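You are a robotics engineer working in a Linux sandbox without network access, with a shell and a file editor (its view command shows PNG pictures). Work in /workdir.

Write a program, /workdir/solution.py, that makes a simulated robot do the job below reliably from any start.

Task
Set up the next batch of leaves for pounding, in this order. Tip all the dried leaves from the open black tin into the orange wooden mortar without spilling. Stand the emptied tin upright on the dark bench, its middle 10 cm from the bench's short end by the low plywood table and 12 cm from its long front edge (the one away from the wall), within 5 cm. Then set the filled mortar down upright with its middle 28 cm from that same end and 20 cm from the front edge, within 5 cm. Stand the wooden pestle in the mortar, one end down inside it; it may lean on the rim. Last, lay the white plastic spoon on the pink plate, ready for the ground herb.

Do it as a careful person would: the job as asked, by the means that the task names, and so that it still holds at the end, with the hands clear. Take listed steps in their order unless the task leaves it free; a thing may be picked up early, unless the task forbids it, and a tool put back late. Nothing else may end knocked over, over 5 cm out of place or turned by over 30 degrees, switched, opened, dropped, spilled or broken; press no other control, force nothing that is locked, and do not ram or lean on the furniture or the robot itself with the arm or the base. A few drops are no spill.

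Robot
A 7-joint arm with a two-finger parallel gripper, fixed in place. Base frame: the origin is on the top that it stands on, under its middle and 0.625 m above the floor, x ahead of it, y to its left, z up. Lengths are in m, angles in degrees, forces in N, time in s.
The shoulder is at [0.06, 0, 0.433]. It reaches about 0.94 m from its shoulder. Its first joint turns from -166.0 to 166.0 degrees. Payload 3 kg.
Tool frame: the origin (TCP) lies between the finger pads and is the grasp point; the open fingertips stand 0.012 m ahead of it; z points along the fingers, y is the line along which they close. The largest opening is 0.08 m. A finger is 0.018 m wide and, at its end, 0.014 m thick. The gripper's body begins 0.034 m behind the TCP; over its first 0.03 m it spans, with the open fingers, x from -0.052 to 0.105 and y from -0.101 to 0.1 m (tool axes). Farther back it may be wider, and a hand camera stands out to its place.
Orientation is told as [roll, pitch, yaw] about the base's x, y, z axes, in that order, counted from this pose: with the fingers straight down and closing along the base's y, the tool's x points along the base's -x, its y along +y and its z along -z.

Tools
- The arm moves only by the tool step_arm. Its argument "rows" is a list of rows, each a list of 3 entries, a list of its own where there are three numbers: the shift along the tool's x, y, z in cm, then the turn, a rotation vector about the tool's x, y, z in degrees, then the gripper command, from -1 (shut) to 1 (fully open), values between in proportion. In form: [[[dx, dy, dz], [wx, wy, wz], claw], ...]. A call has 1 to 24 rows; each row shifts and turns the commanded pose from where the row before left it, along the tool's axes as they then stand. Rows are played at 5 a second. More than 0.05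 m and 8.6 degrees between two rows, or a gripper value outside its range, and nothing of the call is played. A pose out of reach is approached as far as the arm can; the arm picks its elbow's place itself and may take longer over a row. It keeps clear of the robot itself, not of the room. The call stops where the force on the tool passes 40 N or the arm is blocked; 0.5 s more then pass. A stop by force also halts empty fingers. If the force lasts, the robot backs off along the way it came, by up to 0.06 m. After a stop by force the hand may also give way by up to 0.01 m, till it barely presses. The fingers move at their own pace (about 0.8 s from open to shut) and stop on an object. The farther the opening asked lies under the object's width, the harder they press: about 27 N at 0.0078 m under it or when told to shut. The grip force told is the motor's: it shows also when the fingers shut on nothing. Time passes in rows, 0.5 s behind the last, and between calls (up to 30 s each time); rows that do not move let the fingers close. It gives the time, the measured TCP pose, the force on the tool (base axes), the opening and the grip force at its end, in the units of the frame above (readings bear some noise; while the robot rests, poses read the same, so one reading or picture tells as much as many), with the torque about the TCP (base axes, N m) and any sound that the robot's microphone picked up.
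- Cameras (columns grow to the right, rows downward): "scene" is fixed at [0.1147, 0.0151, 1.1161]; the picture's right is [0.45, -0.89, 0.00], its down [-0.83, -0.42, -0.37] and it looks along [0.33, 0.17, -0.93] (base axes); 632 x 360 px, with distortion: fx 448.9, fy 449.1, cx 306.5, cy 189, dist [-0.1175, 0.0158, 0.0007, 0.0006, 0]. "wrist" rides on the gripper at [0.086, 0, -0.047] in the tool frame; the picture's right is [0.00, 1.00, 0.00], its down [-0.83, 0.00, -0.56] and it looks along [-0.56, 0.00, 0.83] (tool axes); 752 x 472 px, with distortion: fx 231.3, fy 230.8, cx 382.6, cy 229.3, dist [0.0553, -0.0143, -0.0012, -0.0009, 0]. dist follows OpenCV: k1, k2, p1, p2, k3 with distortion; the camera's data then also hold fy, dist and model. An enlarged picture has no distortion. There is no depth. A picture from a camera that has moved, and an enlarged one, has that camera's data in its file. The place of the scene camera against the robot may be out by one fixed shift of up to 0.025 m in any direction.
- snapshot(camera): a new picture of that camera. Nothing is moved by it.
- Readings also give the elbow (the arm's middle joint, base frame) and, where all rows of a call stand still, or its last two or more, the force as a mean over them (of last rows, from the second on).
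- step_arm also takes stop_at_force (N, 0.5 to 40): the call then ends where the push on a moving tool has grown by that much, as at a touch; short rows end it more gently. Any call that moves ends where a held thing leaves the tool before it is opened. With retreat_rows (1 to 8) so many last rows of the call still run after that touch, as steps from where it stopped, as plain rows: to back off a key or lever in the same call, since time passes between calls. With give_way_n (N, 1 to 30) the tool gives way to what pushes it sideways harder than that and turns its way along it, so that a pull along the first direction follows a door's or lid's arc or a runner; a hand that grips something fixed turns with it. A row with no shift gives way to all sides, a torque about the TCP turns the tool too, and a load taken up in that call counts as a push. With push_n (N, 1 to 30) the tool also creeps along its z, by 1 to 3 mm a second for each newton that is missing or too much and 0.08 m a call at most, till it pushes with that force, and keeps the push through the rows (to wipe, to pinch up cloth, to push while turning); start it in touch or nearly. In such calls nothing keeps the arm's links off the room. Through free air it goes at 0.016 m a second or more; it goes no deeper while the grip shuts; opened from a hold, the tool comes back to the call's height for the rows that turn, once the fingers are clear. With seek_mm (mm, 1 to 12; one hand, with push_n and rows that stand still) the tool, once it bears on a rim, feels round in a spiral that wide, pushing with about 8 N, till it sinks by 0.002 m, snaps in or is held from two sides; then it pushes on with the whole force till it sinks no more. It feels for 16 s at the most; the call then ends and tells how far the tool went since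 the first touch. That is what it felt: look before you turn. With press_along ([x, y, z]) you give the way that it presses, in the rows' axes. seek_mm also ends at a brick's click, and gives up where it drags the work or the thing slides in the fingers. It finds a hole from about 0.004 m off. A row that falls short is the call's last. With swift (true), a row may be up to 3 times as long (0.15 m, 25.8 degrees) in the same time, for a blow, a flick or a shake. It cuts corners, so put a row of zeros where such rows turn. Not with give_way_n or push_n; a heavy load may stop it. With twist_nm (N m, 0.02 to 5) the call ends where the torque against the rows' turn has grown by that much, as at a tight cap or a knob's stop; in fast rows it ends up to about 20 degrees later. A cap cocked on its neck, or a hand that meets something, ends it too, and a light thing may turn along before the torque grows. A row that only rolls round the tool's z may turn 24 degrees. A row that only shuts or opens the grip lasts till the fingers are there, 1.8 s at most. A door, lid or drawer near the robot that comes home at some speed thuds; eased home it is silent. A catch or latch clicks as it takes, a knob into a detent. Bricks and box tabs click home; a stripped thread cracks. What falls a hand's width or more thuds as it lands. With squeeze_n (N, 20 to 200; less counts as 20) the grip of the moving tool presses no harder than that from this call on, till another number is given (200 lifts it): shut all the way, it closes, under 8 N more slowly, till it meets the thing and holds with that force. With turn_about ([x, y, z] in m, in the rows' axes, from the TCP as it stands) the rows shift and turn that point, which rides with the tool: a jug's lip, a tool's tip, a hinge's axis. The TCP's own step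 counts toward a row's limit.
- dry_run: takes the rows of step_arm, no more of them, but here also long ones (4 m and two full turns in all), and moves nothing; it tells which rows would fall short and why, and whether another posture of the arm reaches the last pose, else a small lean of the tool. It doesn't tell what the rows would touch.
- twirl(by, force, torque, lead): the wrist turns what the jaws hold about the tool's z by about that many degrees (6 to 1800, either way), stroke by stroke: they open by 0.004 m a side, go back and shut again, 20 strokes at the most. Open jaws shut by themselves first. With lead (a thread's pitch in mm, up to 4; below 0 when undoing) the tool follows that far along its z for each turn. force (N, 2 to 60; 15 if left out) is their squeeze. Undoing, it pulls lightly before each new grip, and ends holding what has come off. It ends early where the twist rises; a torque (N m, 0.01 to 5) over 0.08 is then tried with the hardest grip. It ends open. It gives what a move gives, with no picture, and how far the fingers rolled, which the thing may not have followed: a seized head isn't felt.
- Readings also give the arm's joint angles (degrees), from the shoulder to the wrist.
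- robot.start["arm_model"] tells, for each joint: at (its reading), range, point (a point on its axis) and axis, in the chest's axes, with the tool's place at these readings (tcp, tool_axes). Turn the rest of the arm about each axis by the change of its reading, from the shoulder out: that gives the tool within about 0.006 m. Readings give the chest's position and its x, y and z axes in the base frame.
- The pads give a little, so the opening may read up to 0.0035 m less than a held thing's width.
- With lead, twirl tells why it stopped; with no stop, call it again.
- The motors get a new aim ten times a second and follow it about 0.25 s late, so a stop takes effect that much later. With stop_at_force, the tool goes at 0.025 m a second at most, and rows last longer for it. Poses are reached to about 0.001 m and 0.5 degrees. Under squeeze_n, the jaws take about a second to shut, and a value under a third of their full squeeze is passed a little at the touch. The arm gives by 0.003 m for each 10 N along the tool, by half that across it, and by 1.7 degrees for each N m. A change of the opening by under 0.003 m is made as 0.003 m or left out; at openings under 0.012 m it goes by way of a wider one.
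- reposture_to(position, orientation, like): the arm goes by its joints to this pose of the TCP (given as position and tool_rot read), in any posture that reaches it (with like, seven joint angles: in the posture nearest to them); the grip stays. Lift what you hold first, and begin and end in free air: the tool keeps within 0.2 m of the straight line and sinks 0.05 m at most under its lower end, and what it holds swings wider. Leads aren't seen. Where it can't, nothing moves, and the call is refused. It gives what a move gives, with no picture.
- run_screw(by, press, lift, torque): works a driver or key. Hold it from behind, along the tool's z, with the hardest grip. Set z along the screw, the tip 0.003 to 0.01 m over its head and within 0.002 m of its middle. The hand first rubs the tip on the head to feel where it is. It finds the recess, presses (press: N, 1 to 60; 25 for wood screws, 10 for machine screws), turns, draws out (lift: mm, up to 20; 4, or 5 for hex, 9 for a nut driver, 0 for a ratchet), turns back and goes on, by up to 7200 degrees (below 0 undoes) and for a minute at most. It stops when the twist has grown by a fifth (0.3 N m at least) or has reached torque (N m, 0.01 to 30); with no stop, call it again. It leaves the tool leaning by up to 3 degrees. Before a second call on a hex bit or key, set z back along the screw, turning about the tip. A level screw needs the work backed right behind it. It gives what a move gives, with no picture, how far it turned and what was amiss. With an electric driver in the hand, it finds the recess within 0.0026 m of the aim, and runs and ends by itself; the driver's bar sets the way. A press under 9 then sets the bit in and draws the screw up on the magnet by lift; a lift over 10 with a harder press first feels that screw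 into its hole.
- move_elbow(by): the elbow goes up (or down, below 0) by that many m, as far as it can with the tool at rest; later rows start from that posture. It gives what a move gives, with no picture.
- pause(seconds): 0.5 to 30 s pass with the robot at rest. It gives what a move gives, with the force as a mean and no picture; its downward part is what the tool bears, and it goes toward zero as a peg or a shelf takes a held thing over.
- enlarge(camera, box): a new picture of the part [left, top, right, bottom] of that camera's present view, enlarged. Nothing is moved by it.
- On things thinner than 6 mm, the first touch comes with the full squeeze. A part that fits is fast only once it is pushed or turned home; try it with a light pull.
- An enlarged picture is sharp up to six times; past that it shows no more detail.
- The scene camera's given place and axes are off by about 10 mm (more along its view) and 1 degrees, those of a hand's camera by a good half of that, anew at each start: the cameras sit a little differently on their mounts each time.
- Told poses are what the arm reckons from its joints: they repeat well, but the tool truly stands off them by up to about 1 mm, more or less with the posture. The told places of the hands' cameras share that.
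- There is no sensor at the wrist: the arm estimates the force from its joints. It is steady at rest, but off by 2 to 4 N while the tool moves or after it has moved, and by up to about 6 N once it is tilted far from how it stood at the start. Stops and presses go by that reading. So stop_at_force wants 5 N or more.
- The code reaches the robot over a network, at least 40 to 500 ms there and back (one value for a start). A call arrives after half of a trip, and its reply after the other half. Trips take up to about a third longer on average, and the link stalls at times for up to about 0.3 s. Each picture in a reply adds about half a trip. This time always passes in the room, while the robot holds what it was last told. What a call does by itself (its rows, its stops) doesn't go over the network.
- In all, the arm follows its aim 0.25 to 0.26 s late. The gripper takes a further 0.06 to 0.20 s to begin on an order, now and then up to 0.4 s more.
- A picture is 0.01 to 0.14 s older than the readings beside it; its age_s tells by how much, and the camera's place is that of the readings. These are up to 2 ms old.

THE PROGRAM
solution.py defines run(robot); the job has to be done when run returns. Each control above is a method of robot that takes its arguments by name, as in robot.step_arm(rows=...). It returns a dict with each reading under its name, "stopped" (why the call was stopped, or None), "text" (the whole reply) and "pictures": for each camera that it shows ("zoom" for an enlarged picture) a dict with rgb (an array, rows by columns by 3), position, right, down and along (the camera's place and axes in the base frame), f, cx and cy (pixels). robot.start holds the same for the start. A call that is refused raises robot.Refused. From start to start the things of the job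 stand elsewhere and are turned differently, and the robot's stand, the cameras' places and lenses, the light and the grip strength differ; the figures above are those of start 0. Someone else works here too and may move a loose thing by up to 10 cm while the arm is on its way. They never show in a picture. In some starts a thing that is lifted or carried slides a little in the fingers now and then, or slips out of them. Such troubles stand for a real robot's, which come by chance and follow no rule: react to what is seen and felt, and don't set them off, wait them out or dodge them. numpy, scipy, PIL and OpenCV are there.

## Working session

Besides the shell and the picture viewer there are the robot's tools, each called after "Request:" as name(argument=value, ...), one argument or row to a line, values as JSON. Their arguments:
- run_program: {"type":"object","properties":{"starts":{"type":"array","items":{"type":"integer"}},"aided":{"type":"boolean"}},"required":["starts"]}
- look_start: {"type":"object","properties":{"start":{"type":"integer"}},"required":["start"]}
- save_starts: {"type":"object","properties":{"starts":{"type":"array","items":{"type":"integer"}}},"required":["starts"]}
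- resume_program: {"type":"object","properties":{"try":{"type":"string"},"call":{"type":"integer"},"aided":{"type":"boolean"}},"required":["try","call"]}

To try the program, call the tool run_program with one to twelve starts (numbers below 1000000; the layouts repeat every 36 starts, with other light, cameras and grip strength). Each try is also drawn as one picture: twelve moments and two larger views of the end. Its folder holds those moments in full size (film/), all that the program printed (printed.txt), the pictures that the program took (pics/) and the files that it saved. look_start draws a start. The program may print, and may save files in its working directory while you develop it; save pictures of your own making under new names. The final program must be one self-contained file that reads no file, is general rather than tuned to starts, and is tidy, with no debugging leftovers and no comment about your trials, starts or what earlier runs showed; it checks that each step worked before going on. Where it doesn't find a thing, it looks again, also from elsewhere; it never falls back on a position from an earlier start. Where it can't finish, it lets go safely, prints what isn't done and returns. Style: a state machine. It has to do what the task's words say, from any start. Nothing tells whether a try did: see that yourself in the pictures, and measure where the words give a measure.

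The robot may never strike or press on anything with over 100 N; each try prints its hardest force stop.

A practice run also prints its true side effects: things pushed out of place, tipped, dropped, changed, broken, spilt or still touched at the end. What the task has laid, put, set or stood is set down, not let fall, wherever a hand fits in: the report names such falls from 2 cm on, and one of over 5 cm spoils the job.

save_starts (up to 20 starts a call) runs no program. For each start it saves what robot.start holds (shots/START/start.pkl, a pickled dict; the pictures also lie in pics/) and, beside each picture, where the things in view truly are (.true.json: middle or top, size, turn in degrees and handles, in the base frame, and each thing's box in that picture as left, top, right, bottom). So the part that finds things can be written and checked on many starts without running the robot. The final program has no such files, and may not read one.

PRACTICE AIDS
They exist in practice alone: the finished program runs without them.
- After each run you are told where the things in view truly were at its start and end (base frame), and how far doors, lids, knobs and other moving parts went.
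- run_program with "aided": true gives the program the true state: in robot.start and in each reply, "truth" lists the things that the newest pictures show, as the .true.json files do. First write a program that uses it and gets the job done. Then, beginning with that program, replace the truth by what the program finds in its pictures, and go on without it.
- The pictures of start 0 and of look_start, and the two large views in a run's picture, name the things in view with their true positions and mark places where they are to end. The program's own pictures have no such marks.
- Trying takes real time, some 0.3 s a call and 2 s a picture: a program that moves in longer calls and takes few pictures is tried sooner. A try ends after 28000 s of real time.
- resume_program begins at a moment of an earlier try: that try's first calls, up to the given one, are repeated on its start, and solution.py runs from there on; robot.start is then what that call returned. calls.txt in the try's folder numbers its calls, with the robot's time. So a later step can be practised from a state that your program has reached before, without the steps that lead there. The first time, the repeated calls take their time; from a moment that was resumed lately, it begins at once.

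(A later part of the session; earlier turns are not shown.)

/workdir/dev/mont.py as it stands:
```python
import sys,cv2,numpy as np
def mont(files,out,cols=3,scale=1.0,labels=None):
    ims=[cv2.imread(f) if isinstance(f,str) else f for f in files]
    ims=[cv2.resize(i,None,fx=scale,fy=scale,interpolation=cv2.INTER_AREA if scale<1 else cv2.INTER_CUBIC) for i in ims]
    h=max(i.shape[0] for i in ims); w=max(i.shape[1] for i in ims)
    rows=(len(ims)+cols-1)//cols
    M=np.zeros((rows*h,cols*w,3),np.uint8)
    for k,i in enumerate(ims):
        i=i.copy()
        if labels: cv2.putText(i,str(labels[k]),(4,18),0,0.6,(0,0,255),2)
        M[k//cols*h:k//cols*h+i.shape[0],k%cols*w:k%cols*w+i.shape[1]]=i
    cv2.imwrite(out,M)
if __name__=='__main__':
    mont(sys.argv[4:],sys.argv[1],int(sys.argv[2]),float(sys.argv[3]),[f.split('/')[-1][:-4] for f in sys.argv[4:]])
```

View /workdir/dev/m1.png

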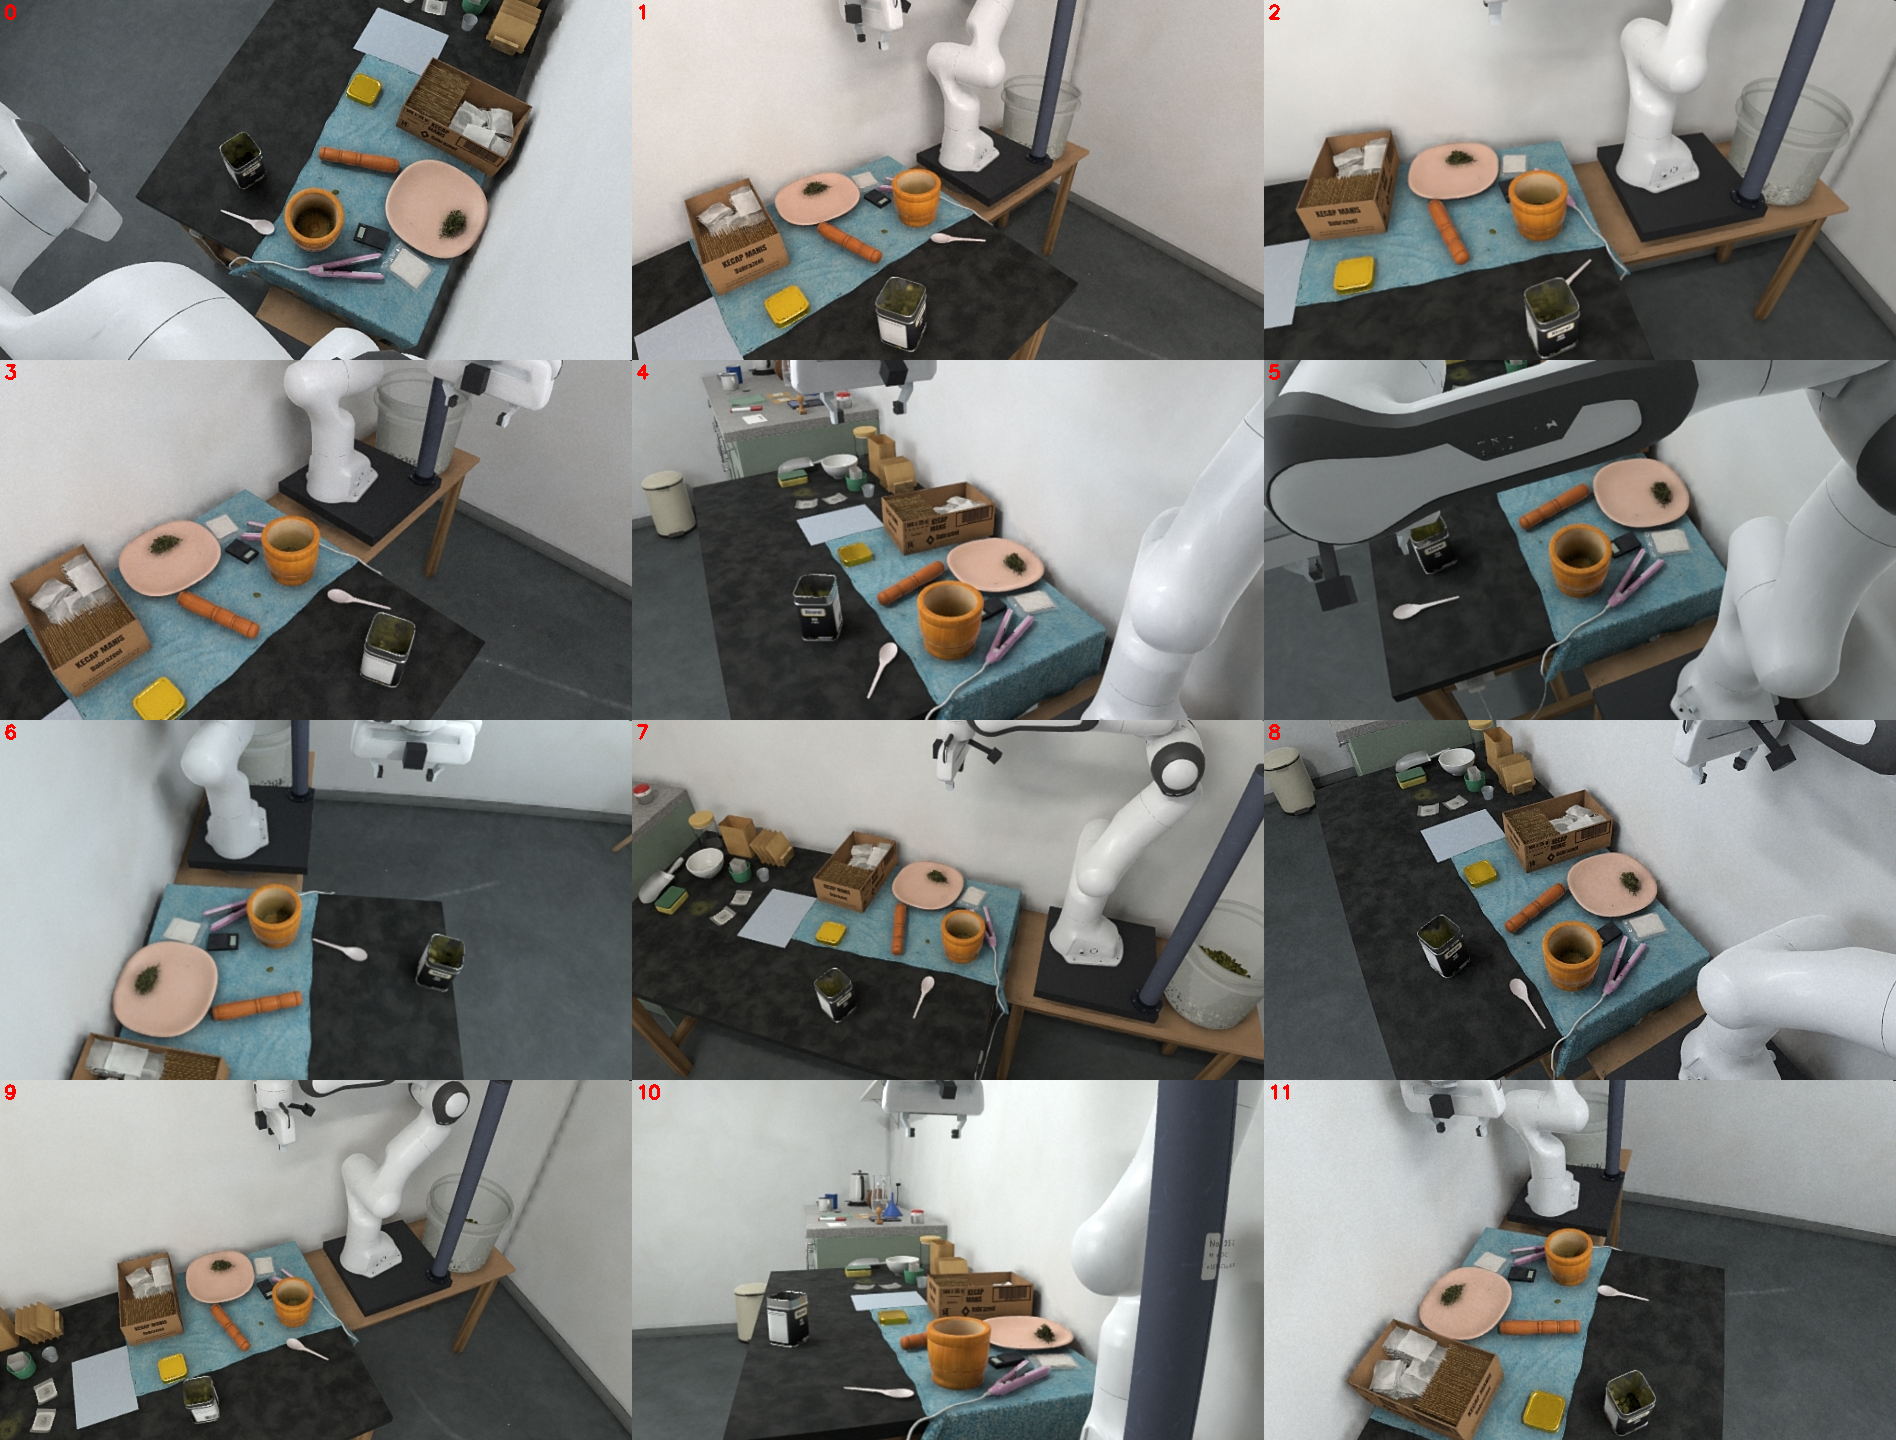

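View /workdir/dev/m2.png

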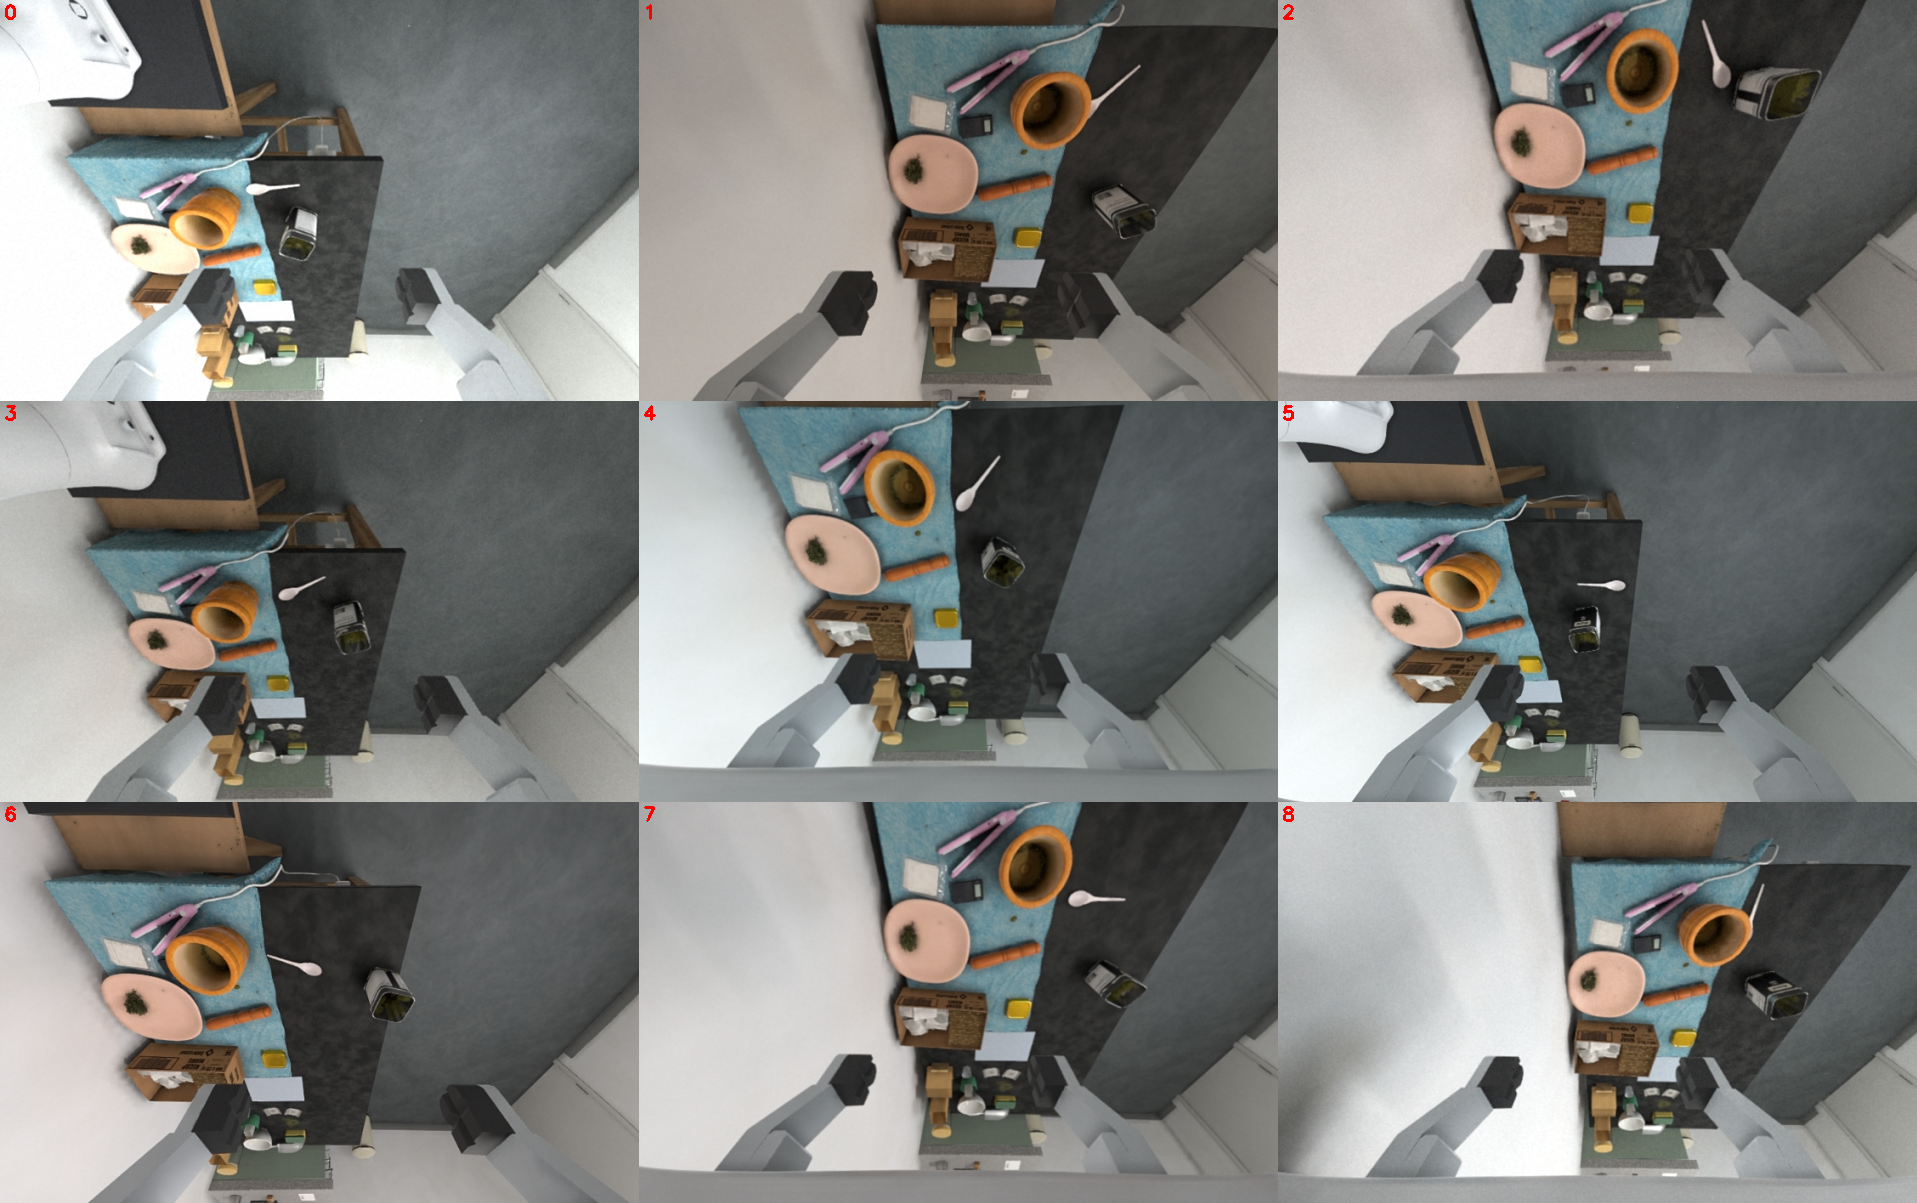

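```bash
cd /workdir; python3 -c "
import json
seen={}
for s in range(40):
  for c in ('scene','wrist'):
    for t in json.load(open(f'shots/{s}/pics/000_{c}.true.json'))['things']:
        if t['name'] not in seen: seen[t['name']]=t; print(t)
import pickle
for s in (1,2,7,29,36):
    d=pickle.load(open(f'shots/{s}/start.pkl','rb'))
    print(d['joint angles'],d['chest position'],d['chest axes'],d['elbow'],{k:v for k,v in d['pictures']['wrist'].items() if k!='rgb'})
"
```

```text
{'name': 'dried leaf tin', 'centre': [0.433, 0.366, 0.181], 'size': [0.074, 0.074, 0.113], 'yaw': -26.0, 'tilt': 0, 'foot_top_z': [0.124, 0.237], 'box': [220, 132, 266, 189]}
{'name': 'wooden mortar', 'centre': [0.376, 0.154, 0.181], 'size': [0.123, 0.121, 0.111], 'yaw': 180.0, 'tilt': 0, 'foot_top_z': [0.125, 0.236], 'box': [284, 188, 345, 252]}
{'name': 'bench front strip', 'top': [0.88, 0.445, 0.124], 'size': [1.2, 0.25], 'yaw': 180.0}
{'name': 'wooden pestle', 'centre': [0.577, 0.137, 0.141], 'size': [0.194, 0.035, 0.035], 'yaw': -74.0, 'tilt': 9, 'foot_top_z': [0.121, 0.162], 'box': [319, 146, 400, 173]}
{'name': 'mortar', 'top': [0.376, 0.154, 0.151], 'size': [0.064, 0.064], 'yaw': 180.0}
{'name': 'plastic spoon', 'centre': [0.325, 0.301, 0.126], 'size': [0.135, 0.03, 0.009], 'yaw': -84.0, 'tilt': 4, 'foot_top_z': [0.117, 0.135], 'box': [221, 210, 274, 234]}
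{'name': 'pink plate', 'centre': [0.55, -0.075, 0.136], 'size': [0.226, 0.226, 0.022], 'yaw': 173.0, 'tilt': 0, 'foot_top_z': [0.125, 0.147], 'box': [385, 159, 488, 258]}
{'name': 'sealer jaw', 'centre': [0.351, 0.044, 0.135], 'handles': [[0.347, 0.059, 0.135]], 'moves': 'turns', 'axis': [0.0, 0.0, 1.0], 'pivot': [0.299, 0.098, 0.135], 'now': 14.7, 'shut_open': [15.0, 0.0], 'box': [246, 185, 261, 193]}
{'name': 'pocket scale', 'centre': [0.42, 0.032, 0.132], 'size': [0.044, 0.073, 0.014], 'yaw': -173.0, 'tilt': 0, 'foot_top_z': [0.125, 0.139], 'box': [231, 189, 259, 209]}
{'name': 'heat sealer', 'centre': [0.319, 0.052, 0.135], 'size': [0.178, 0.025, 0.019], 'yaw': -66.0, 'tilt': 0, 'foot_top_z': [0.125, 0.144], 'box': [252, 177, 261, 185]}
{'name': 'filter bag pack', 'centre': [0.396, -0.072, 0.129], 'size': [0.072, 0.1, 0.007], 'yaw': 168.0, 'tilt': 0, 'foot_top_z': [0.125, 0.132], 'box': [217, 170, 253, 193]}
{'name': 'scale tare key', 'centre': [0.399, 0.053, 0.137], 'handles': [[0.399, 0.053, 0.138]], 'moves': 'slides', 'axis': [0.0, 0.0, -1.0], 'now': -0.0, 'shut_open': [0.0, 0.001]}
{'name': 'scale power key', 'centre': [0.435, 0.058, 0.137], 'handles': [[0.435, 0.058, 0.138]], 'moves': 'slides', 'axis': [0.0, 0.0, -1.0], 'now': -0.0, 'shut_open': [0.0, 0.001]}
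{'name': 'stacked drawstring tea bag', 'centre': [0.732, -0.09, 0.204], 'size': [0.056, 0.07, 0.008], 'yaw': 178.0, 'tilt': 19, 'foot_top_z': [0.189, 0.22], 'box': [140, 118, 161, 142]}
{'name': 'sealer power key', 'centre': [0.298, 0.082, 0.145], 'handles': [[0.298, 0.082, 0.146]], 'moves': 'slides', 'axis': [0.0, 0.0, -1.0], 'now': -0.0, 'shut_open': [0.0, 0.002]}
{'name': 'sealed sachet', 'centre': [0.715, 0.035, 0.171], 'size': [0.006, 0.105, 0.083], 'yaw': 176.0, 'tilt': 0, 'foot_top_z': [0.129, 0.212], 'box': [131, 179, 134, 212]}
[10.0, -43.7, -6.1, 139.1, -4.2, 84.4, 6.0] [-0.0001, 0.0, 0.4331] [[1.0, 0.0, 0.0], [0.0, 1.0, 0.0], [0.0, 0.0, 1.0]] [-0.0951, -0.036, 0.718] {'position': array([0.2959, 0.0086, 0.6033]), 'right': array([1.e-04, 1.e+00, 2.e-04]), 'down': array([ 8.275e-01, -1.000e-04,  5.613e-01]), 'along': array([ 5.613e-01,  1.000e-04, -8.275e-01]), 'f': 231.3, 'cx': 382.6, 'cy': 229.3, 'fy': 230.8, 'dist': array([ 0.0553, -0.0143, -0.0012, -0.0009,  0.    ]), 'model': 'radial', 'age_s': 0.049}
[6.8, -32.0, 4.6, 126.7, 2.4, 85.3, 10.5] [-0.0, -0.0001, 0.4331] [[1.0, -0.0004, 0.0], [0.0004, 1.0, 0.0], [0.0, 0.0, 1.0]] [-0.038, -0.0049, 0.745] {'position': array([0.3445, 0.0862, 0.6351]), 'right': array([1.3e-03, 1.0e+00, 1.0e-04]), 'down': array([ 0.8282, -0.0011,  0.5605]), 'along': array([ 5.605e-01, -6.000e-04, -8.282e-01]), 'f': 231.3, 'cx': 382.6, 'cy': 229.3, 'fy': 230.8, 'dist': array([ 0.0553, -0.0143, -0.0012, -0.0009,  0.    ]), 'model': 'radial', 'age_s': 0.023}
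[-0.3, -30.5, 2.3, 122.1, 1.1, 88.5, 1.5] [-0.0, -0.0001, 0.4329] [[1.0, -0.0004, 0.0], [0.0004, 1.0, 0.0], [0.0, 0.0, 1.0]] [-0.0301, 0.0041, 0.747] {'position': array([0.3582, 0.0171, 0.6598]), 'right': array([-6.e-04,  1.e+00, -8.e-04]), 'down': array([0.8274, 0.0009, 0.5616]), 'along': array([ 5.616e-01, -3.000e-04, -8.274e-01]), 'f': 231.3, 'cx': 382.6, 'cy': 229.3, 'fy': 230.8, 'dist': array([ 0.0553, -0.0143, -0.0012, -0.0009,  0.    ]), 'model': 'radial', 'age_s': 0.02}
[0.3, -29.3, 0.6, 135.6, 0.3, 73.6, 0.7] [-0.0001, -0.0002, 0.433] [[1.0, -0.0004, 0.0], [0.0004, 1.0, 0.0], [0.0, 0.0, 1.0]] [-0.0219, 0.0, 0.7491] {'position': array([0.3724, 0.0076, 0.5601]), 'right': array([ 2.5e-03,  1.0e+00, -1.0e-04]), 'down': array([ 0.8274, -0.002 ,  0.5616]), 'along': array([ 0.5616, -0.0014, -0.8274]), 'f': 231.3, 'cx': 382.6, 'cy': 229.3, 'fy': 230.8, 'dist': array([ 0.0553, -0.0143, -0.0012, -0.0009,  0.    ]), 'model': 'radial', 'age_s': 0.024}
[-1.2, 13.5, -0.3, 86.9, 0.1, 79.7, -1.5] [-0.0001, -0.0001, 0.433] [[1.0, 0.0, 0.0], [0.0, 1.0, 0.0], [0.0, 0.0, 1.0]] [0.2139, -0.0041, 0.721] {'position': array([ 0.6095, -0.0159,  0.5738]), 'right': array([-3.e-04,  1.e+00, -9.e-04]), 'down': array([8.266e-01, 8.000e-04, 5.628e-01]), 'along': array([ 5.627e-01, -7.000e-04, -8.266e-01]), 'f': 231.3, 'cx': 382.6, 'cy': 229.3, 'fy': 230.8, 'dist': array([ 0.0553, -0.0143, -0.0012, -0.0009,  0.    ]), 'model': 'radial', 'age_s': 0.046}
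```

```bash
cd /workdir; cat > dev/base.py <<'E'
import numpy as np, pickle, time
from scipy.spatial.transform import Rotation as Rot
R0=np.diag([-1.,1,-1])
def rpy(r,p,y): return Rot.from_euler('xyz',[r,p,y],degrees=True).as_matrix()@R0
class Arm:
    def __init__(s,robot):
        s.r=robot; s.claw=1.0; s.take(robot.start); s.log=[]
    def take(s,o):
        if 'position' in o:
            s.o=o; s.p=np.array(o['position']); s.R=rpy(*o['tool_rot'])
        return o
    def rows(s,p0,Ra,p,R,v=0.045,w=8.0):
        rv=Rot.from_matrix(Ra.T@R).as_rotvec()
        n=int(max(1,np.ceil(np.linalg.norm(p-p0)/v),np.ceil(np.degrees(np.linalg.norm(rv))/w)))
        out=[];Rc=Ra
        for i in range(n):
            out.append([(Rc.T@(p-p0)/n*100).tolist(),np.degrees(rv/n).tolist(),s.claw]); Rc=Rc@Rot.from_rotvec(rv/n).as_matrix()
        return out
    def move(s,p,R=None,v=0.045,w=8.0,**kw):
        p=np.array(p,float); R=s.R if R is None else R
        rows=s.rows(s.p,s.R,p,R,v,w)
        for i in range(0,len(rows),24):
            o=s.take(s.r.step_arm(rows=rows[i:i+24],**kw))
            if o['stopped']: break
        print('move',np.round(p,3),'err mm',np.round((s.p-p)*1000,1),'deg %.2f'%np.degrees(Rot.from_matrix(s.R.T@R).magnitude()),'q',o['joint angles'],'F',o['wrist_force'],'t',o['clock'],o['stopped'],list(o.get('pictures',{})))
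        return o
    def grip(s,c,**kw):
        s.claw=c
        o=s.take(s.r.step_arm(rows=[[[0,0,0],[0,0,0],c]],**kw)); print('grip',o['finger_gap'],o['grasp_force']); return o
    def snap(s,cam='wrist',box=None,tag=''):
        o=s.r.snapshot(camera=cam) if box is None else s.r.enlarge(camera=cam,box=box)
        s.log.append(dict(tag=tag,o=o,p=s.p.copy(),R=s.R.copy(),q=s.o['joint angles'],gap=s.o['finger_gap'])); return o
    def save(s): pickle.dump(s.log,open('log.pkl','wb'))
E
cat dev/base.py > solution.py; cat >> solution.py <<'E'
def look(cam,target,yaw):
    pass
def run(robot):
    a=Arm(robot)
    o=a.move([0.45,0.3,0.5],rpy(0,0,0)); print(o['text']); print(o.keys())
    o=a.snap(); print(o['text'],o.keys())
    o=a.snap(box=[282,50,482,175]); print(o['text'],{k:(v if k!='rgb' else v.shape) for k,v in o['pictures']['zoom'].items()})
    o=a.snap(box=[300,50,400,150]); print(o['text'],{k:(v if k!='rgb' else v.shape) for k,v in o['pictures']['zoom'].items()})
    o=a.snap(box=[150,250,620,472]); print(o['text'],{k:(v if k!='rgb' else v.shape) for k,v in o['pictures']['zoom'].items()})
    o=robot.dry_run(rows=[[[0,0,-100],[0,0,0],1]]); print(o)
    o=robot.dry_run(rows=[[[0,0,-1],[0,0,0],1]]); print(o)
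    a.move([0.5,0.366,0.33],rpy(0,0,0)); a.snap(); a.snap(box=[282,0,482,200])
    a.move([0.46,0.154,0.36],rpy(0,0,0)); a.snap(); a.snap(box=[262,0,502,200])
    a.move([0.38,0.3,0.33],rpy(0,0,0)); a.snap(); a.snap(box=[262,30,502,170])
    a.move([0.55,0.137,0.33],rpy(0,0,0)); a.snap(); a.snap(box=[242,130,522,300])
    a.move([0.55,0.3,0.4],rpy(0,0,60)); a.snap()
    a.move([0.5,0.3,0.4],rpy(0,0,-60)); a.snap()
    a.move([0.45,0.5,0.33],rpy(0,-30,-90)); a.snap(); a.snap(box=[282,50,482,250])
    a.grip(-1); a.snap(); a.snap(box=[282,250,482,450])
    a.grip(0); a.snap()
    a.save()
E
```

```text
(no output)
```

Request:
run_program(
  starts=[0],
  aided=true,
)

```text
start 0: the program ran to its end; ended at 33 s after 31 calls; force stops 0; side effects: none; picture: runs/003_start0/film.png
truly, at the start (base frame, m): dried leaf tin middle [0.433, 0.366, 0.181], turned -26.0 degrees; wooden mortar middle [0.376, 0.154, 0.181], turned 180.0 degrees; bench front strip top [0.88, 0.445, 0.124], turned 180.0 degrees; wooden pestle middle [0.577, 0.137, 0.141], turned -74.0 degrees; mortar top [0.376, 0.154, 0.151], turned 180.0 degrees; plastic spoon middle [0.325, 0.301, 0.126], turned -84.0 degrees; pink plate middle [0.55, -0.075, 0.136], turned 173.0 degrees
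truly, at the end (base frame, m): dried leaf tin middle [0.433, 0.366, 0.181], turned -26.0 degrees; wooden mortar middle [0.376, 0.154, 0.181], turned 180.0 degrees; bench front strip top [0.88, 0.445, 0.124], turned 180.0 degrees; wooden pestle middle [0.577, 0.137, 0.141], turned -74.0 degrees; mortar top [0.376, 0.154, 0.151], turned 180.0 degrees; plastic spoon middle [0.325, 0.301, 0.126], turned -84.0 degrees; pink plate middle [0.55, -0.075, 0.136], turned 173.0 degrees; sealer plug middle [0.271, 0.425, 0.029], turned -90.0 degrees
truly, parts that move: sealer power key slides from 0 (shut) to 2 (open) mm: -0 at the start, -0 to -0 on the way, -0 at the end; sealer jaw turns from 15 (shut) to 0 (open) degrees: 14.7 at the start, 14.7 to 14.7 on the way, 14.7 at the end; scale power key slides from 0 (shut) to 1 (open) mm: -0 at the start, -0 to -0 on the way, -0 at the end; scale tare key slides from 0 (shut) to 1 (open) mm: -0 at the start, -0 to -0 on the way, -0 at the end
entre': [0.55, -0.075, 0.136], 'size': [0.226, 0.226, 0.022], 'yaw': 173.0, 'tilt': 0, 'foot_top_z': [0.125, 0.147]}, {'name': 'sealer power key', 'centre': [0.298, 0.082, 0.145], 'handles': [[0.298, 0.082, 0.146]], 'moves': 'slides', 'axis': [0.0, 0.0, -1.0], 'now': -0.0, 'shut_open': [0.0, 0.002]}], 'pictures': {}}
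{'stopped': None, 'text': 'every row is in reach', 'every row is in reach': '', 'truth': [{'name': 'dried leaf tin', 'centre': [0.433, 0.366, 0.181], 'size': [0.074, 0.074, 0.113], 'yaw': -26.0, 'tilt': 0, 'foot_top_z': [0.124, 0.237]}, {'name': 'wooden mortar', 'centre': [0.376, 0.154, 0.181], 'size': [0.123, 0.121, 0.111], 'yaw': 180.0, 'tilt': 0, 'foot_top_z': [0.125, 0.236]}, {'name': 'bench front strip', 'top': [0.88, 0.445, 0.124], 'size': [1.2, 0.25], 'yaw': 180.0}, {'name': 'wooden pestle', 'centre': [0.577, 0.137, 0.141], 'size': [0.194, 0.035, 0.035], 'yaw': -74.0, 'tilt': 9, 'foot_top_z': [0.121, 0.162]}, {'name': 'mortar', 'top': [0.376, 0.154, 0.151], 'size': [0.064, 0.064], 'yaw': 180.0}, {'name': 'plastic spoon', 'centre': [0.325, 0.301, 0.126], 'size': [0.135, 0.03, 0.009], 'yaw': -84.0, 'tilt': 4, 'foot_top_z': [0.117, 0.135]}, {'name': 'pink plate', 'centre': [0.55, -0.075, 0.136], 'size': [0.226, 0.226, 0.022], 'yaw': 173.0, 'tilt': 0, 'foot_top_z': [0.125, 0.147]}, {'name': 'sealer power key', 'centre': [0.298, 0.082, 0.145], 'handles': [[0.298, 0.082, 0.146]], 'moves': 'slides', 'axis': [0.0, 0.0, -1.0], 'now': -0.0, 'shut_open': [0.0, 0.002]}], 'pictures': {}}
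move [0.5   0.366 0.33 ] err mm [0.3 1.  0.8] deg 0.10 q [61.8, 11.9, -22.7, 120.0, 6.2, 49.2, 35.5] F [-0.3, -0.3, 0.2] t 6.6 None []
move [0.46  0.154 0.36 ] err mm [-0.9 -0.7 -0.7] deg 0.22 q [51.7, -17.5, -30.8, 146.6, -11.5, 49.0, 29.7] F [0.4, 1.3, 1.5] t 9.5 None []
move [0.38 0.3  0.33] err mm [-0.4  0.8 -0.4] deg 0.17 q [60.1, -10.4, -17.0, 146.5, -4.5, 43.4, 46.5] F [0.5, 1.1, 0.6] t 12.2 None []
move [0.55  0.137 0.33 ] err mm [ 0.5 -0.5  0.6] deg 0.22 q [46.6, 1.4, -31.0, 133.2, 0.9, 45.7, 15.2] F [0.0, 0.9, 0.7] t 15.2 None []
move [0.55 0.3  0.4 ] err mm [-0.1  0.3 -0.2] deg 0.24 q [51.0, 6.8, -20.2, 115.2, 2.8, 58.6, -30.6] F [-1.0, -0.3, 0.2] t 18.5 None []
move [0.5 0.3 0.4] err mm [-0.3  0.5  0.2] deg 0.22 q [52.6, -0.7, -18.2, 124.1, -0.5, 56.5, 94.9] F [0.6, -0.3, 0.5] t 23.0 None []
move [0.45 0.5  0.33] err mm [ 0.9 -0.7 -0.5] deg 0.32 q [102.2, 68.1, -78.0, 76.3, 39.9, 99.1, 118.7] F [0.3, -1.8, 0.4] t 26.5 None []
grip 0.0 20.6
grip 0.04 0.1
```

```bash
cd /workdir; ls runs/003_start0 runs/003_start0/pics; cut -c1-600 runs/003_start0/printed.txt | head -60; cat runs/003_start0/calls.txt | cut -c1-150 | head -40
```

```text
runs/003_start0:
calls.txt
film
film.png
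log.pkl
pics
printed.txt
solution.py

runs/003_start0/pics:
000_scene.json
000_scene.png
000_wrist.json
000_wrist.png
002_wrist.json
002_wrist.png
003_zoom.json
003_zoom.png
004_zoom.json
004_zoom.png
005_zoom.json
005_zoom.png
010_wrist.json
010_wrist.png
011_zoom.json
011_zoom.png
013_wrist.json
013_wrist.png
014_zoom.json
014_zoom.png
017_wrist.json
017_wrist.png
018_zoom.json
018_zoom.png
020_wrist.json
020_wrist.png
021_zoom.json
021_zoom.png
024_wrist.json
024_wrist.png
026_wrist.json
026_wrist.png
029_wrist.json
029_wrist.png
030_zoom.json
030_zoom.png
032_wrist.json
032_wrist.png
033_zoom.json
033_zoom.png
036_wrist.json
036_wrist.png
move [0.45 0.3  0.5 ] err mm [ 0.2 -0.6 -0.4] deg 0.22 q [59.6, -12.8, -20.3, 121.7, -4.7, 70.6, 41.3] F [0.2, -0.5, 0.5] t 2.5 None []
clock: 2.5
position: [0.4502, 0.2994, 0.4996]
tool_rot: [-0.2, 0.1, 0.0]
wrist_force: [0.2, -0.5, 0.5]
torque: [0.06, -0.04, 0.03]
finger_gap: 0.0799
grasp_force: 0.0
joint angles: [59.6, -12.8, -20.3, 121.7, -4.7, 70.6, 41.3]
elbow: [0.088, -0.01, 0.7579]
joints allow a turn about the tool's z of: [80.0, -290.0]
chest position: [-0.0, 0.0001, 0.4329]
chest axes: [[1.0, -0.0001, 0.0], [0.0001, 1.0, 0.0], [0.0, 0.0, 1.0]]
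dict_keys(['stopped', 'text', 'clock', 'position', 'tool_rot', 'wrist_force', 'torque', 'finger_gap', 'grasp_force', 'joint angles', 'elbow', "joints allow a turn about the tool's z of", 'chest position', 'chest axes', 'truth', 'pictures'])
taken dict_keys(['stopped', 'text', 'taken', 'truth', 'pictures'])
3.81 times; it has an f, cx and cy of its own {'position': array([0.3632, 0.3004, 0.5472]), 'right': array([-7.0e-04,  1.0e+00, -3.4e-03]), 'down': array([0.8273, 0.0025, 0.5617]), 'along': array([ 0.5617, -0.0024, -0.8273]), 'f': 880.8, 'cx': 377.7, 'cy': 670.0, 'age_s': 0.018, 'rgb': (472, 752, 3)}
4.90 times; it has an f, cx and cy of its own {'position': array([0.3632, 0.3004, 0.5472]), 'right': array([-7.0e-04,  1.0e+00, -3.4e-03]), 'down': array([0.8273, 0.0024, 0.5616]), 'along': array([ 0.5616, -0.0024, -0.8273]), 'f': 1134.1, 'cx': 533.1, 'cy': 855.5, 'age_s': 0.029, 'rgb': (472, 752, 3)}
1.66 times; it has an f, cx and cy of its own {'position': array([0.3632, 0.3004, 0.5472]), 'right': array([-7.0e-04,  1.0e+00, -3.4e-03]), 'down': array([0.8274, 0.0024, 0.5616]), 'along': array([ 0.5616, -0.0024, -0.8274]), 'f': 384.8, 'cx': 371.3, 'cy': 58.5, 'age_s': 0.024, 'rgb': (472, 752, 3)}
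{'stopped': None, 'text': 'would fall short: row 1 (row 1: the arm is stretched; short by 0.679 m and 0.0 degrees; no clear posture reaches the last pose from here)', 'would fall short': 'row 1 (row 1: the arm is stretched; short by 0.679 m and 0.0 degrees; no clear posture reaches the last pose from here)', 'truth': [{'name': 'dried leaf tin', 'centre': [0.433, 0.366, 0.181], 'size': [0.074, 0.074, 0.113], 'yaw': -26.0, 'tilt': 0, 'foot_top_z': [0.124, 0.237]}, {'name': 'wooden mortar', 'centre': [0.376, 0.154, 0.181], 'size': [0.123, 0.121, 0.111], 'yaw': 180.0, 'tilt': 0, 'foot_top_z': [0.1
{'stopped': None, 'text': 'every row is in reach', 'every row is in reach': '', 'truth': [{'name': 'dried leaf tin', 'centre': [0.433, 0.366, 0.181], 'size': [0.074, 0.074, 0.113], 'yaw': -26.0, 'tilt': 0, 'foot_top_z': [0.124, 0.237]}, {'name': 'wooden mortar', 'centre': [0.376, 0.154, 0.181], 'size': [0.123, 0.121, 0.111], 'yaw': 180.0, 'tilt': 0, 'foot_top_z': [0.125, 0.236]}, {'name': 'bench front strip', 'top': [0.88, 0.445, 0.124], 'size': [1.2, 0.25], 'yaw': 180.0}, {'name': 'wooden pestle', 'centre': [0.577, 0.137, 0.141], 'size': [0.194, 0.035, 0.035], 'yaw': -74.0, 'tilt': 9, 'foot_t
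move [0.5   0.366 0.33 ] err mm [0.3 1.  0.8] deg 0.10 q [61.8, 11.9, -22.7, 120.0, 6.2, 49.2, 35.5] F [-0.3, -0.3, 0.2] t 6.6 None []
move [0.46  0.154 0.36 ] err mm [-0.9 -0.7 -0.7] deg 0.22 q [51.7, -17.5, -30.8, 146.6, -11.5, 49.0, 29.7] F [0.4, 1.3, 1.5] t 9.5 None []
move [0.38 0.3  0.33] err mm [-0.4  0.8 -0.4] deg 0.17 q [60.1, -10.4, -17.0, 146.5, -4.5, 43.4, 46.5] F [0.5, 1.1, 0.6] t 12.2 None []
move [0.55  0.137 0.33 ] err mm [ 0.5 -0.5  0.6] deg 0.22 q [46.6, 1.4, -31.0, 133.2, 0.9, 45.7, 15.2] F [0.0, 0.9, 0.7] t 15.2 None []
move [0.55 0.3  0.4 ] err mm [-0.1  0.3 -0.2] deg 0.24 q [51.0, 6.8, -20.2, 115.2, 2.8, 58.6, -30.6] F [-1.0, -0.3, 0.2] t 18.5 None []
move [0.5 0.3 0.4] err mm [-0.3  0.5  0.2] deg 0.22 q [52.6, -0.7, -18.2, 124.1, -0.5, 56.5, 94.9] F [0.6, -0.3, 0.5] t 23.0 None []
move [0.45 0.5  0.33] err mm [ 0.9 -0.7 -0.5] deg 0.32 q [102.2, 68.1, -78.0, 76.3, 39.9, 99.1, 118.7] F [0.3, -1.8, 0.4] t 26.5 None []
grip 0.0 20.6
grip 0.04 0.1
1 2.5 s step_arm
2 2.8 s snapshot
3 3.2 s enlarge
4 3.6 s enlarge
5 4.0 s enlarge
6 4.5 s dry_run
7 4.8 s dry_run
8 6.6 s step_arm
9 6.9 s snapshot
10 7.3 s enlarge
11 9.5 s step_arm
12 9.7 s snapshot
13 10.1 s enlarge
14 12.2 s step_arm
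15 12.5 s snapshot
16 12.9 s enlarge
17 15.2 s step_arm
18 15.5 s snapshot
19 16.0 s enlarge
20 18.5 s step_arm
21 18.8 s snapshot
22 23.0 s step_arm
23 23.3 s snapshot
24 26.5 s step_arm
25 26.8 s snapshot
26 27.2 s enlarge
27 29.7 s step_arm
28 30.0 s snapshot
29 30.5 s enlarge
30 32.1 s step_arm
31 32.4 s snapshot
```

```bash
cd /workdir; P=runs/003_start0/pics; python3 dev/mont.py dev/m1.png 3 0.85 $P/002_wrist.png $P/003_zoom.png $P/005_zoom.png $P/011_zoom.png $P/014_zoom.png $P/018_zoom.png $P/021_zoom.png $P/030_zoom.png $P/033_zoom.png
```

```text
(no output)
```

View /workdir/dev/m1.png

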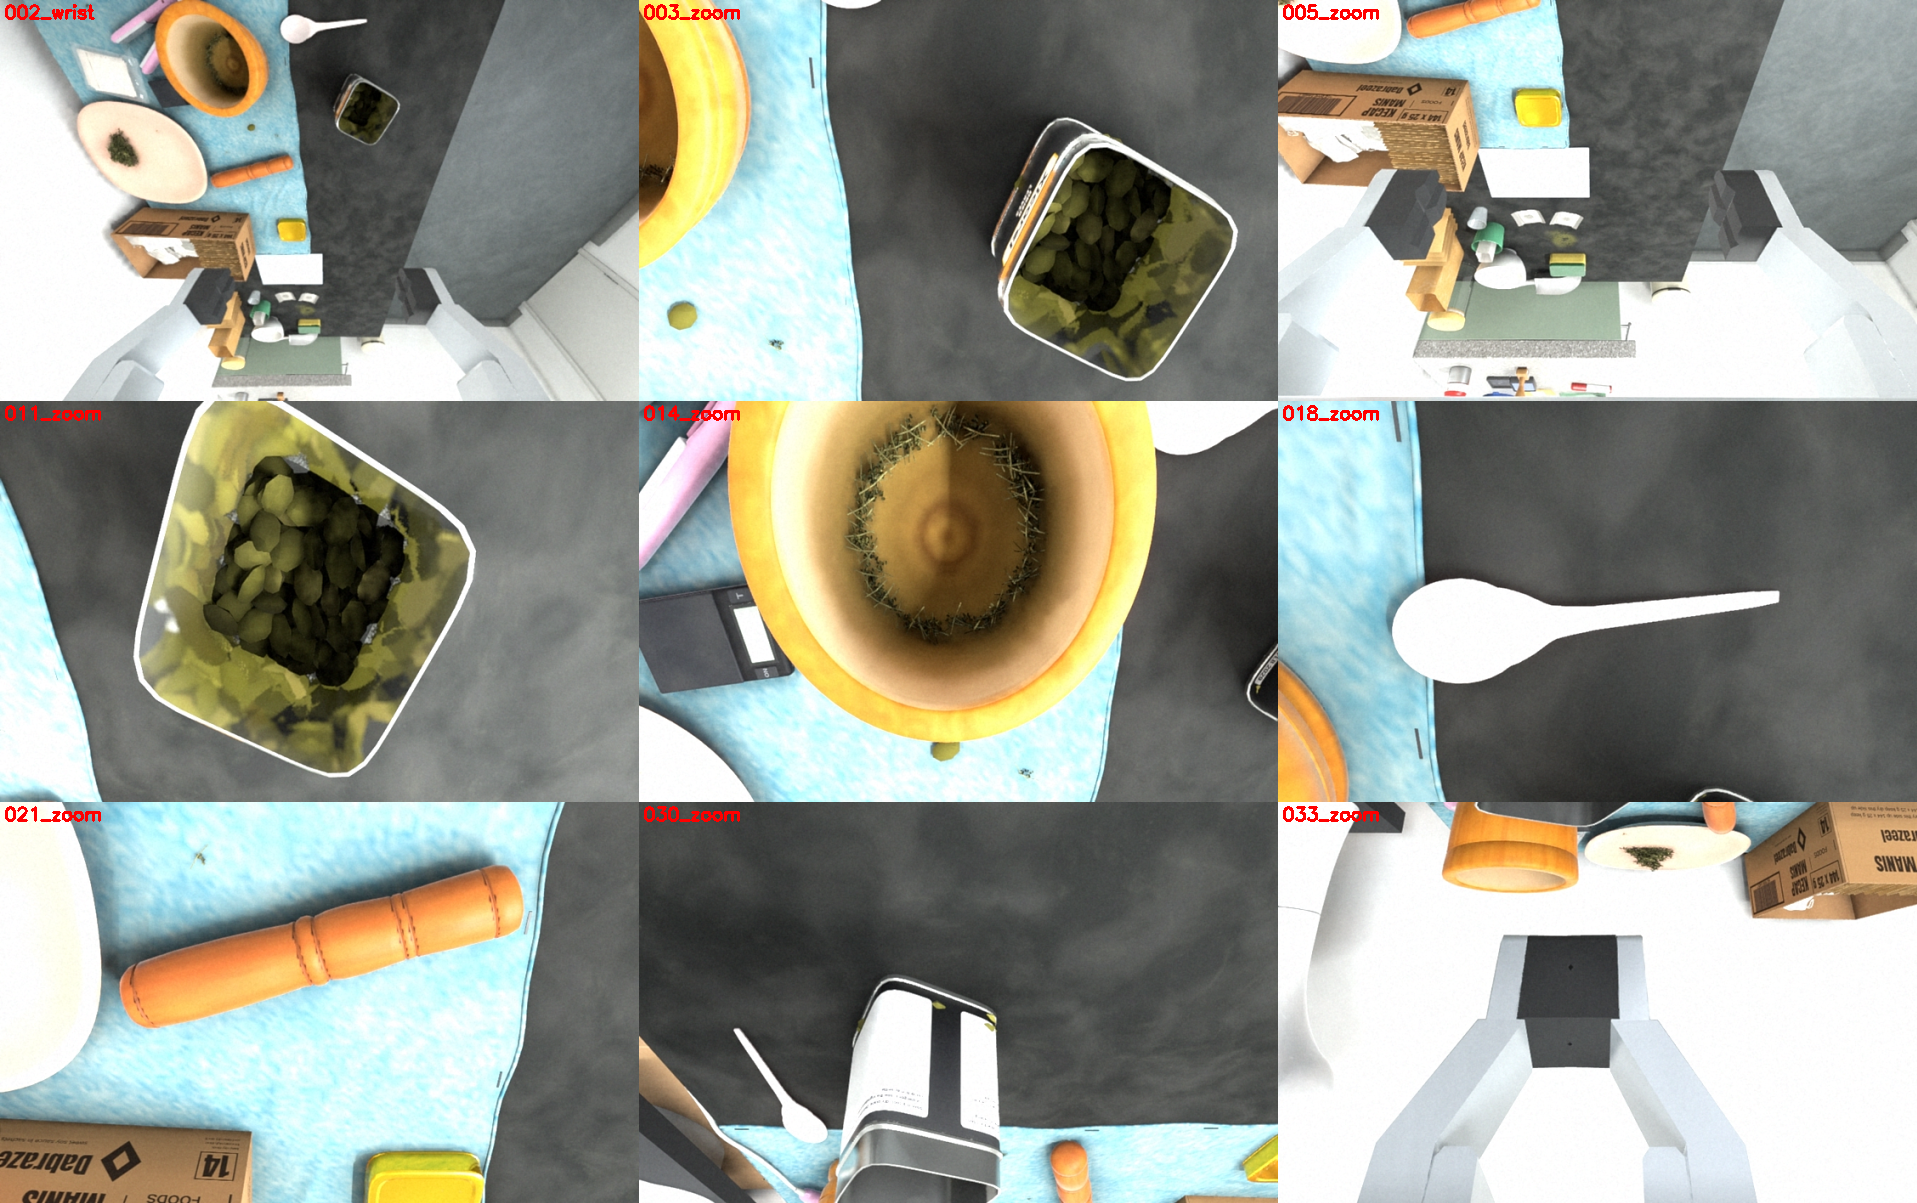

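```bash
cd /workdir
cat > dev/ba.py <<'E'
import numpy as np, cv2, pickle, sys, time
from scipy.spatial.transform import Rotation as Rot
from scipy.optimize import least_squares
def camR(p):
    R=np.array([p['right'],p['down'],p['along']]).T
    u,_,v=np.linalg.svd(R); return u@v
def norm_pts(p,uv):
    K=np.array([[p['f'],0,p['cx']],[0,p.get('fy',p['f']),p['cy']],[0,0,1]])
    return cv2.undistortPointsIter(np.float64(uv).reshape(-1,1,2),K,np.array(p.get('dist',np.zeros(5))),None,None,(3,30,1e-9)).reshape(-1,2)
def calib(pics,verbose=True):
    sift=cv2.SIFT_create(3000,contrastThreshold=0.02)
    F=[]
    for p in pics:
        g=cv2.cvtColor(p['rgb'],cv2.COLOR_RGB2GRAY)
        k,d=sift.detectAndCompute(g,None)
        uv=np.array([x.pt for x in k])-0.25
        n=norm_pts(p,uv); r=np.c_[n,np.ones(len(n))]; r/=np.linalg.norm(r,axis=1)[:,None]
        F.append((r,d,uv))
    Rs=np.array([camR(p) for p in pics]); Cs=np.array([p['position'] for p in pics])
    I=[];J=[];A=[];B=[]
    bf=cv2.BFMatcher()
    for i in range(len(pics)):
        for j in range(i):
            m=[(a.queryIdx,a.trainIdx) for a,b in bf.knnMatch(F[i][1],F[j][1],k=2) if a.distance<0.75*b.distance]
            m=np.array(m).reshape(-1,2)
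            keep=np.linalg.norm(F[i][2][m[:,0]]-F[j][2][m[:,1]],axis=1)>4
            m=m[keep]
            I+=[i]*len(m);J+=[j]*len(m);A.append(F[i][0][m[:,0]]);B.append(F[j][0][m[:,1]])
    I=np.array(I);J=np.array(J);A=np.vstack(A);B=np.vstack(B)
    def res(x):
        R=Rs@Rot.from_rotvec(x[:3]).as_matrix(); C=Cs+Rs@x[3:6]
        a=np.einsum('nij,nj->ni',R[I],A); b=np.einsum('nij,nj->ni',R[J],B); t=C[J]-C[I]
        na=np.cross(t,a); nb=np.cross(t,b)
        return 231*np.sum(na*b,1)/np.sqrt(np.sum(na*na,1)+np.sum(nb*nb,1))
    x=np.zeros(6)
    for s in (5,2,1,.5,.4):
        keep=np.abs(res(x))<4*s
        r=least_squares(lambda x:np.r_[res(x)[keep],x[:3]/0.02*.3,x[3:]/0.01*.3],x,loss='cauchy',f_scale=s,x_scale=.01); x=r.x
    if verbose: print(len(I),keep.sum(),'rms',np.std(res(x)[keep]).round(3),'rot',np.degrees(x[:3]).round(2),'t mm',(x[3:]*1000).round(2),'sd',(np.sqrt(np.diag(np.linalg.inv(r.jac.T@r.jac)))*.3*np.r_[[57.3]*3,[1000]*3]).round(2))
    return x
if __name__=='__main__':
    L=pickle.load(open(sys.argv[1],'rb'))
    pics=[l['o']['pictures']['wrist'] for l in L if 'wrist' in l['o']['pictures']]
    t=time.time(); calib(pics[:8]); print(time.time()-t)
    calib([pics[i] for i in (0,5,6,7)]);calib([pics[i] for i in (1,2,5,7)]);calib([pics[i] for i in (3,4,6,7)]);calib([pics[i] for i in (0,5,6)])
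E
python3 dev/ba.py runs/003_start0/log.pkl
```

```text
2500 1432 rms 0.434 rot [-0.16  0.29 -0.07] t mm [ 3.5  -0.9   1.35] sd [0.03 0.02 0.02 0.17 0.89 1.28]
2.6284396648406982
344 136 rms 0.496 rot [-0.29  0.07 -0.44] t mm [ 5.75 -1.23  0.16] sd [0.07 0.1  0.15 0.4  2.34 3.24]
349 144 rms 0.457 rot [-0.46  0.06 -0.18] t mm [ 5.06 -2.68  0.71] sd [0.1  0.1  0.08 0.58 5.03 7.49]
357 122 rms 0.468 rot [-0.03  0.08 -0.02] t mm [  4.31 -32.62  47.42] sd [0.09 0.09 0.06 0.73 1.34 1.65]
234 123 rms 0.496 rot [-0.29  0.15 -0.61] t mm [ 5.77 -0.1  -0.22] sd [0.07 0.1  0.16 0.3  5.67 8.25]
```

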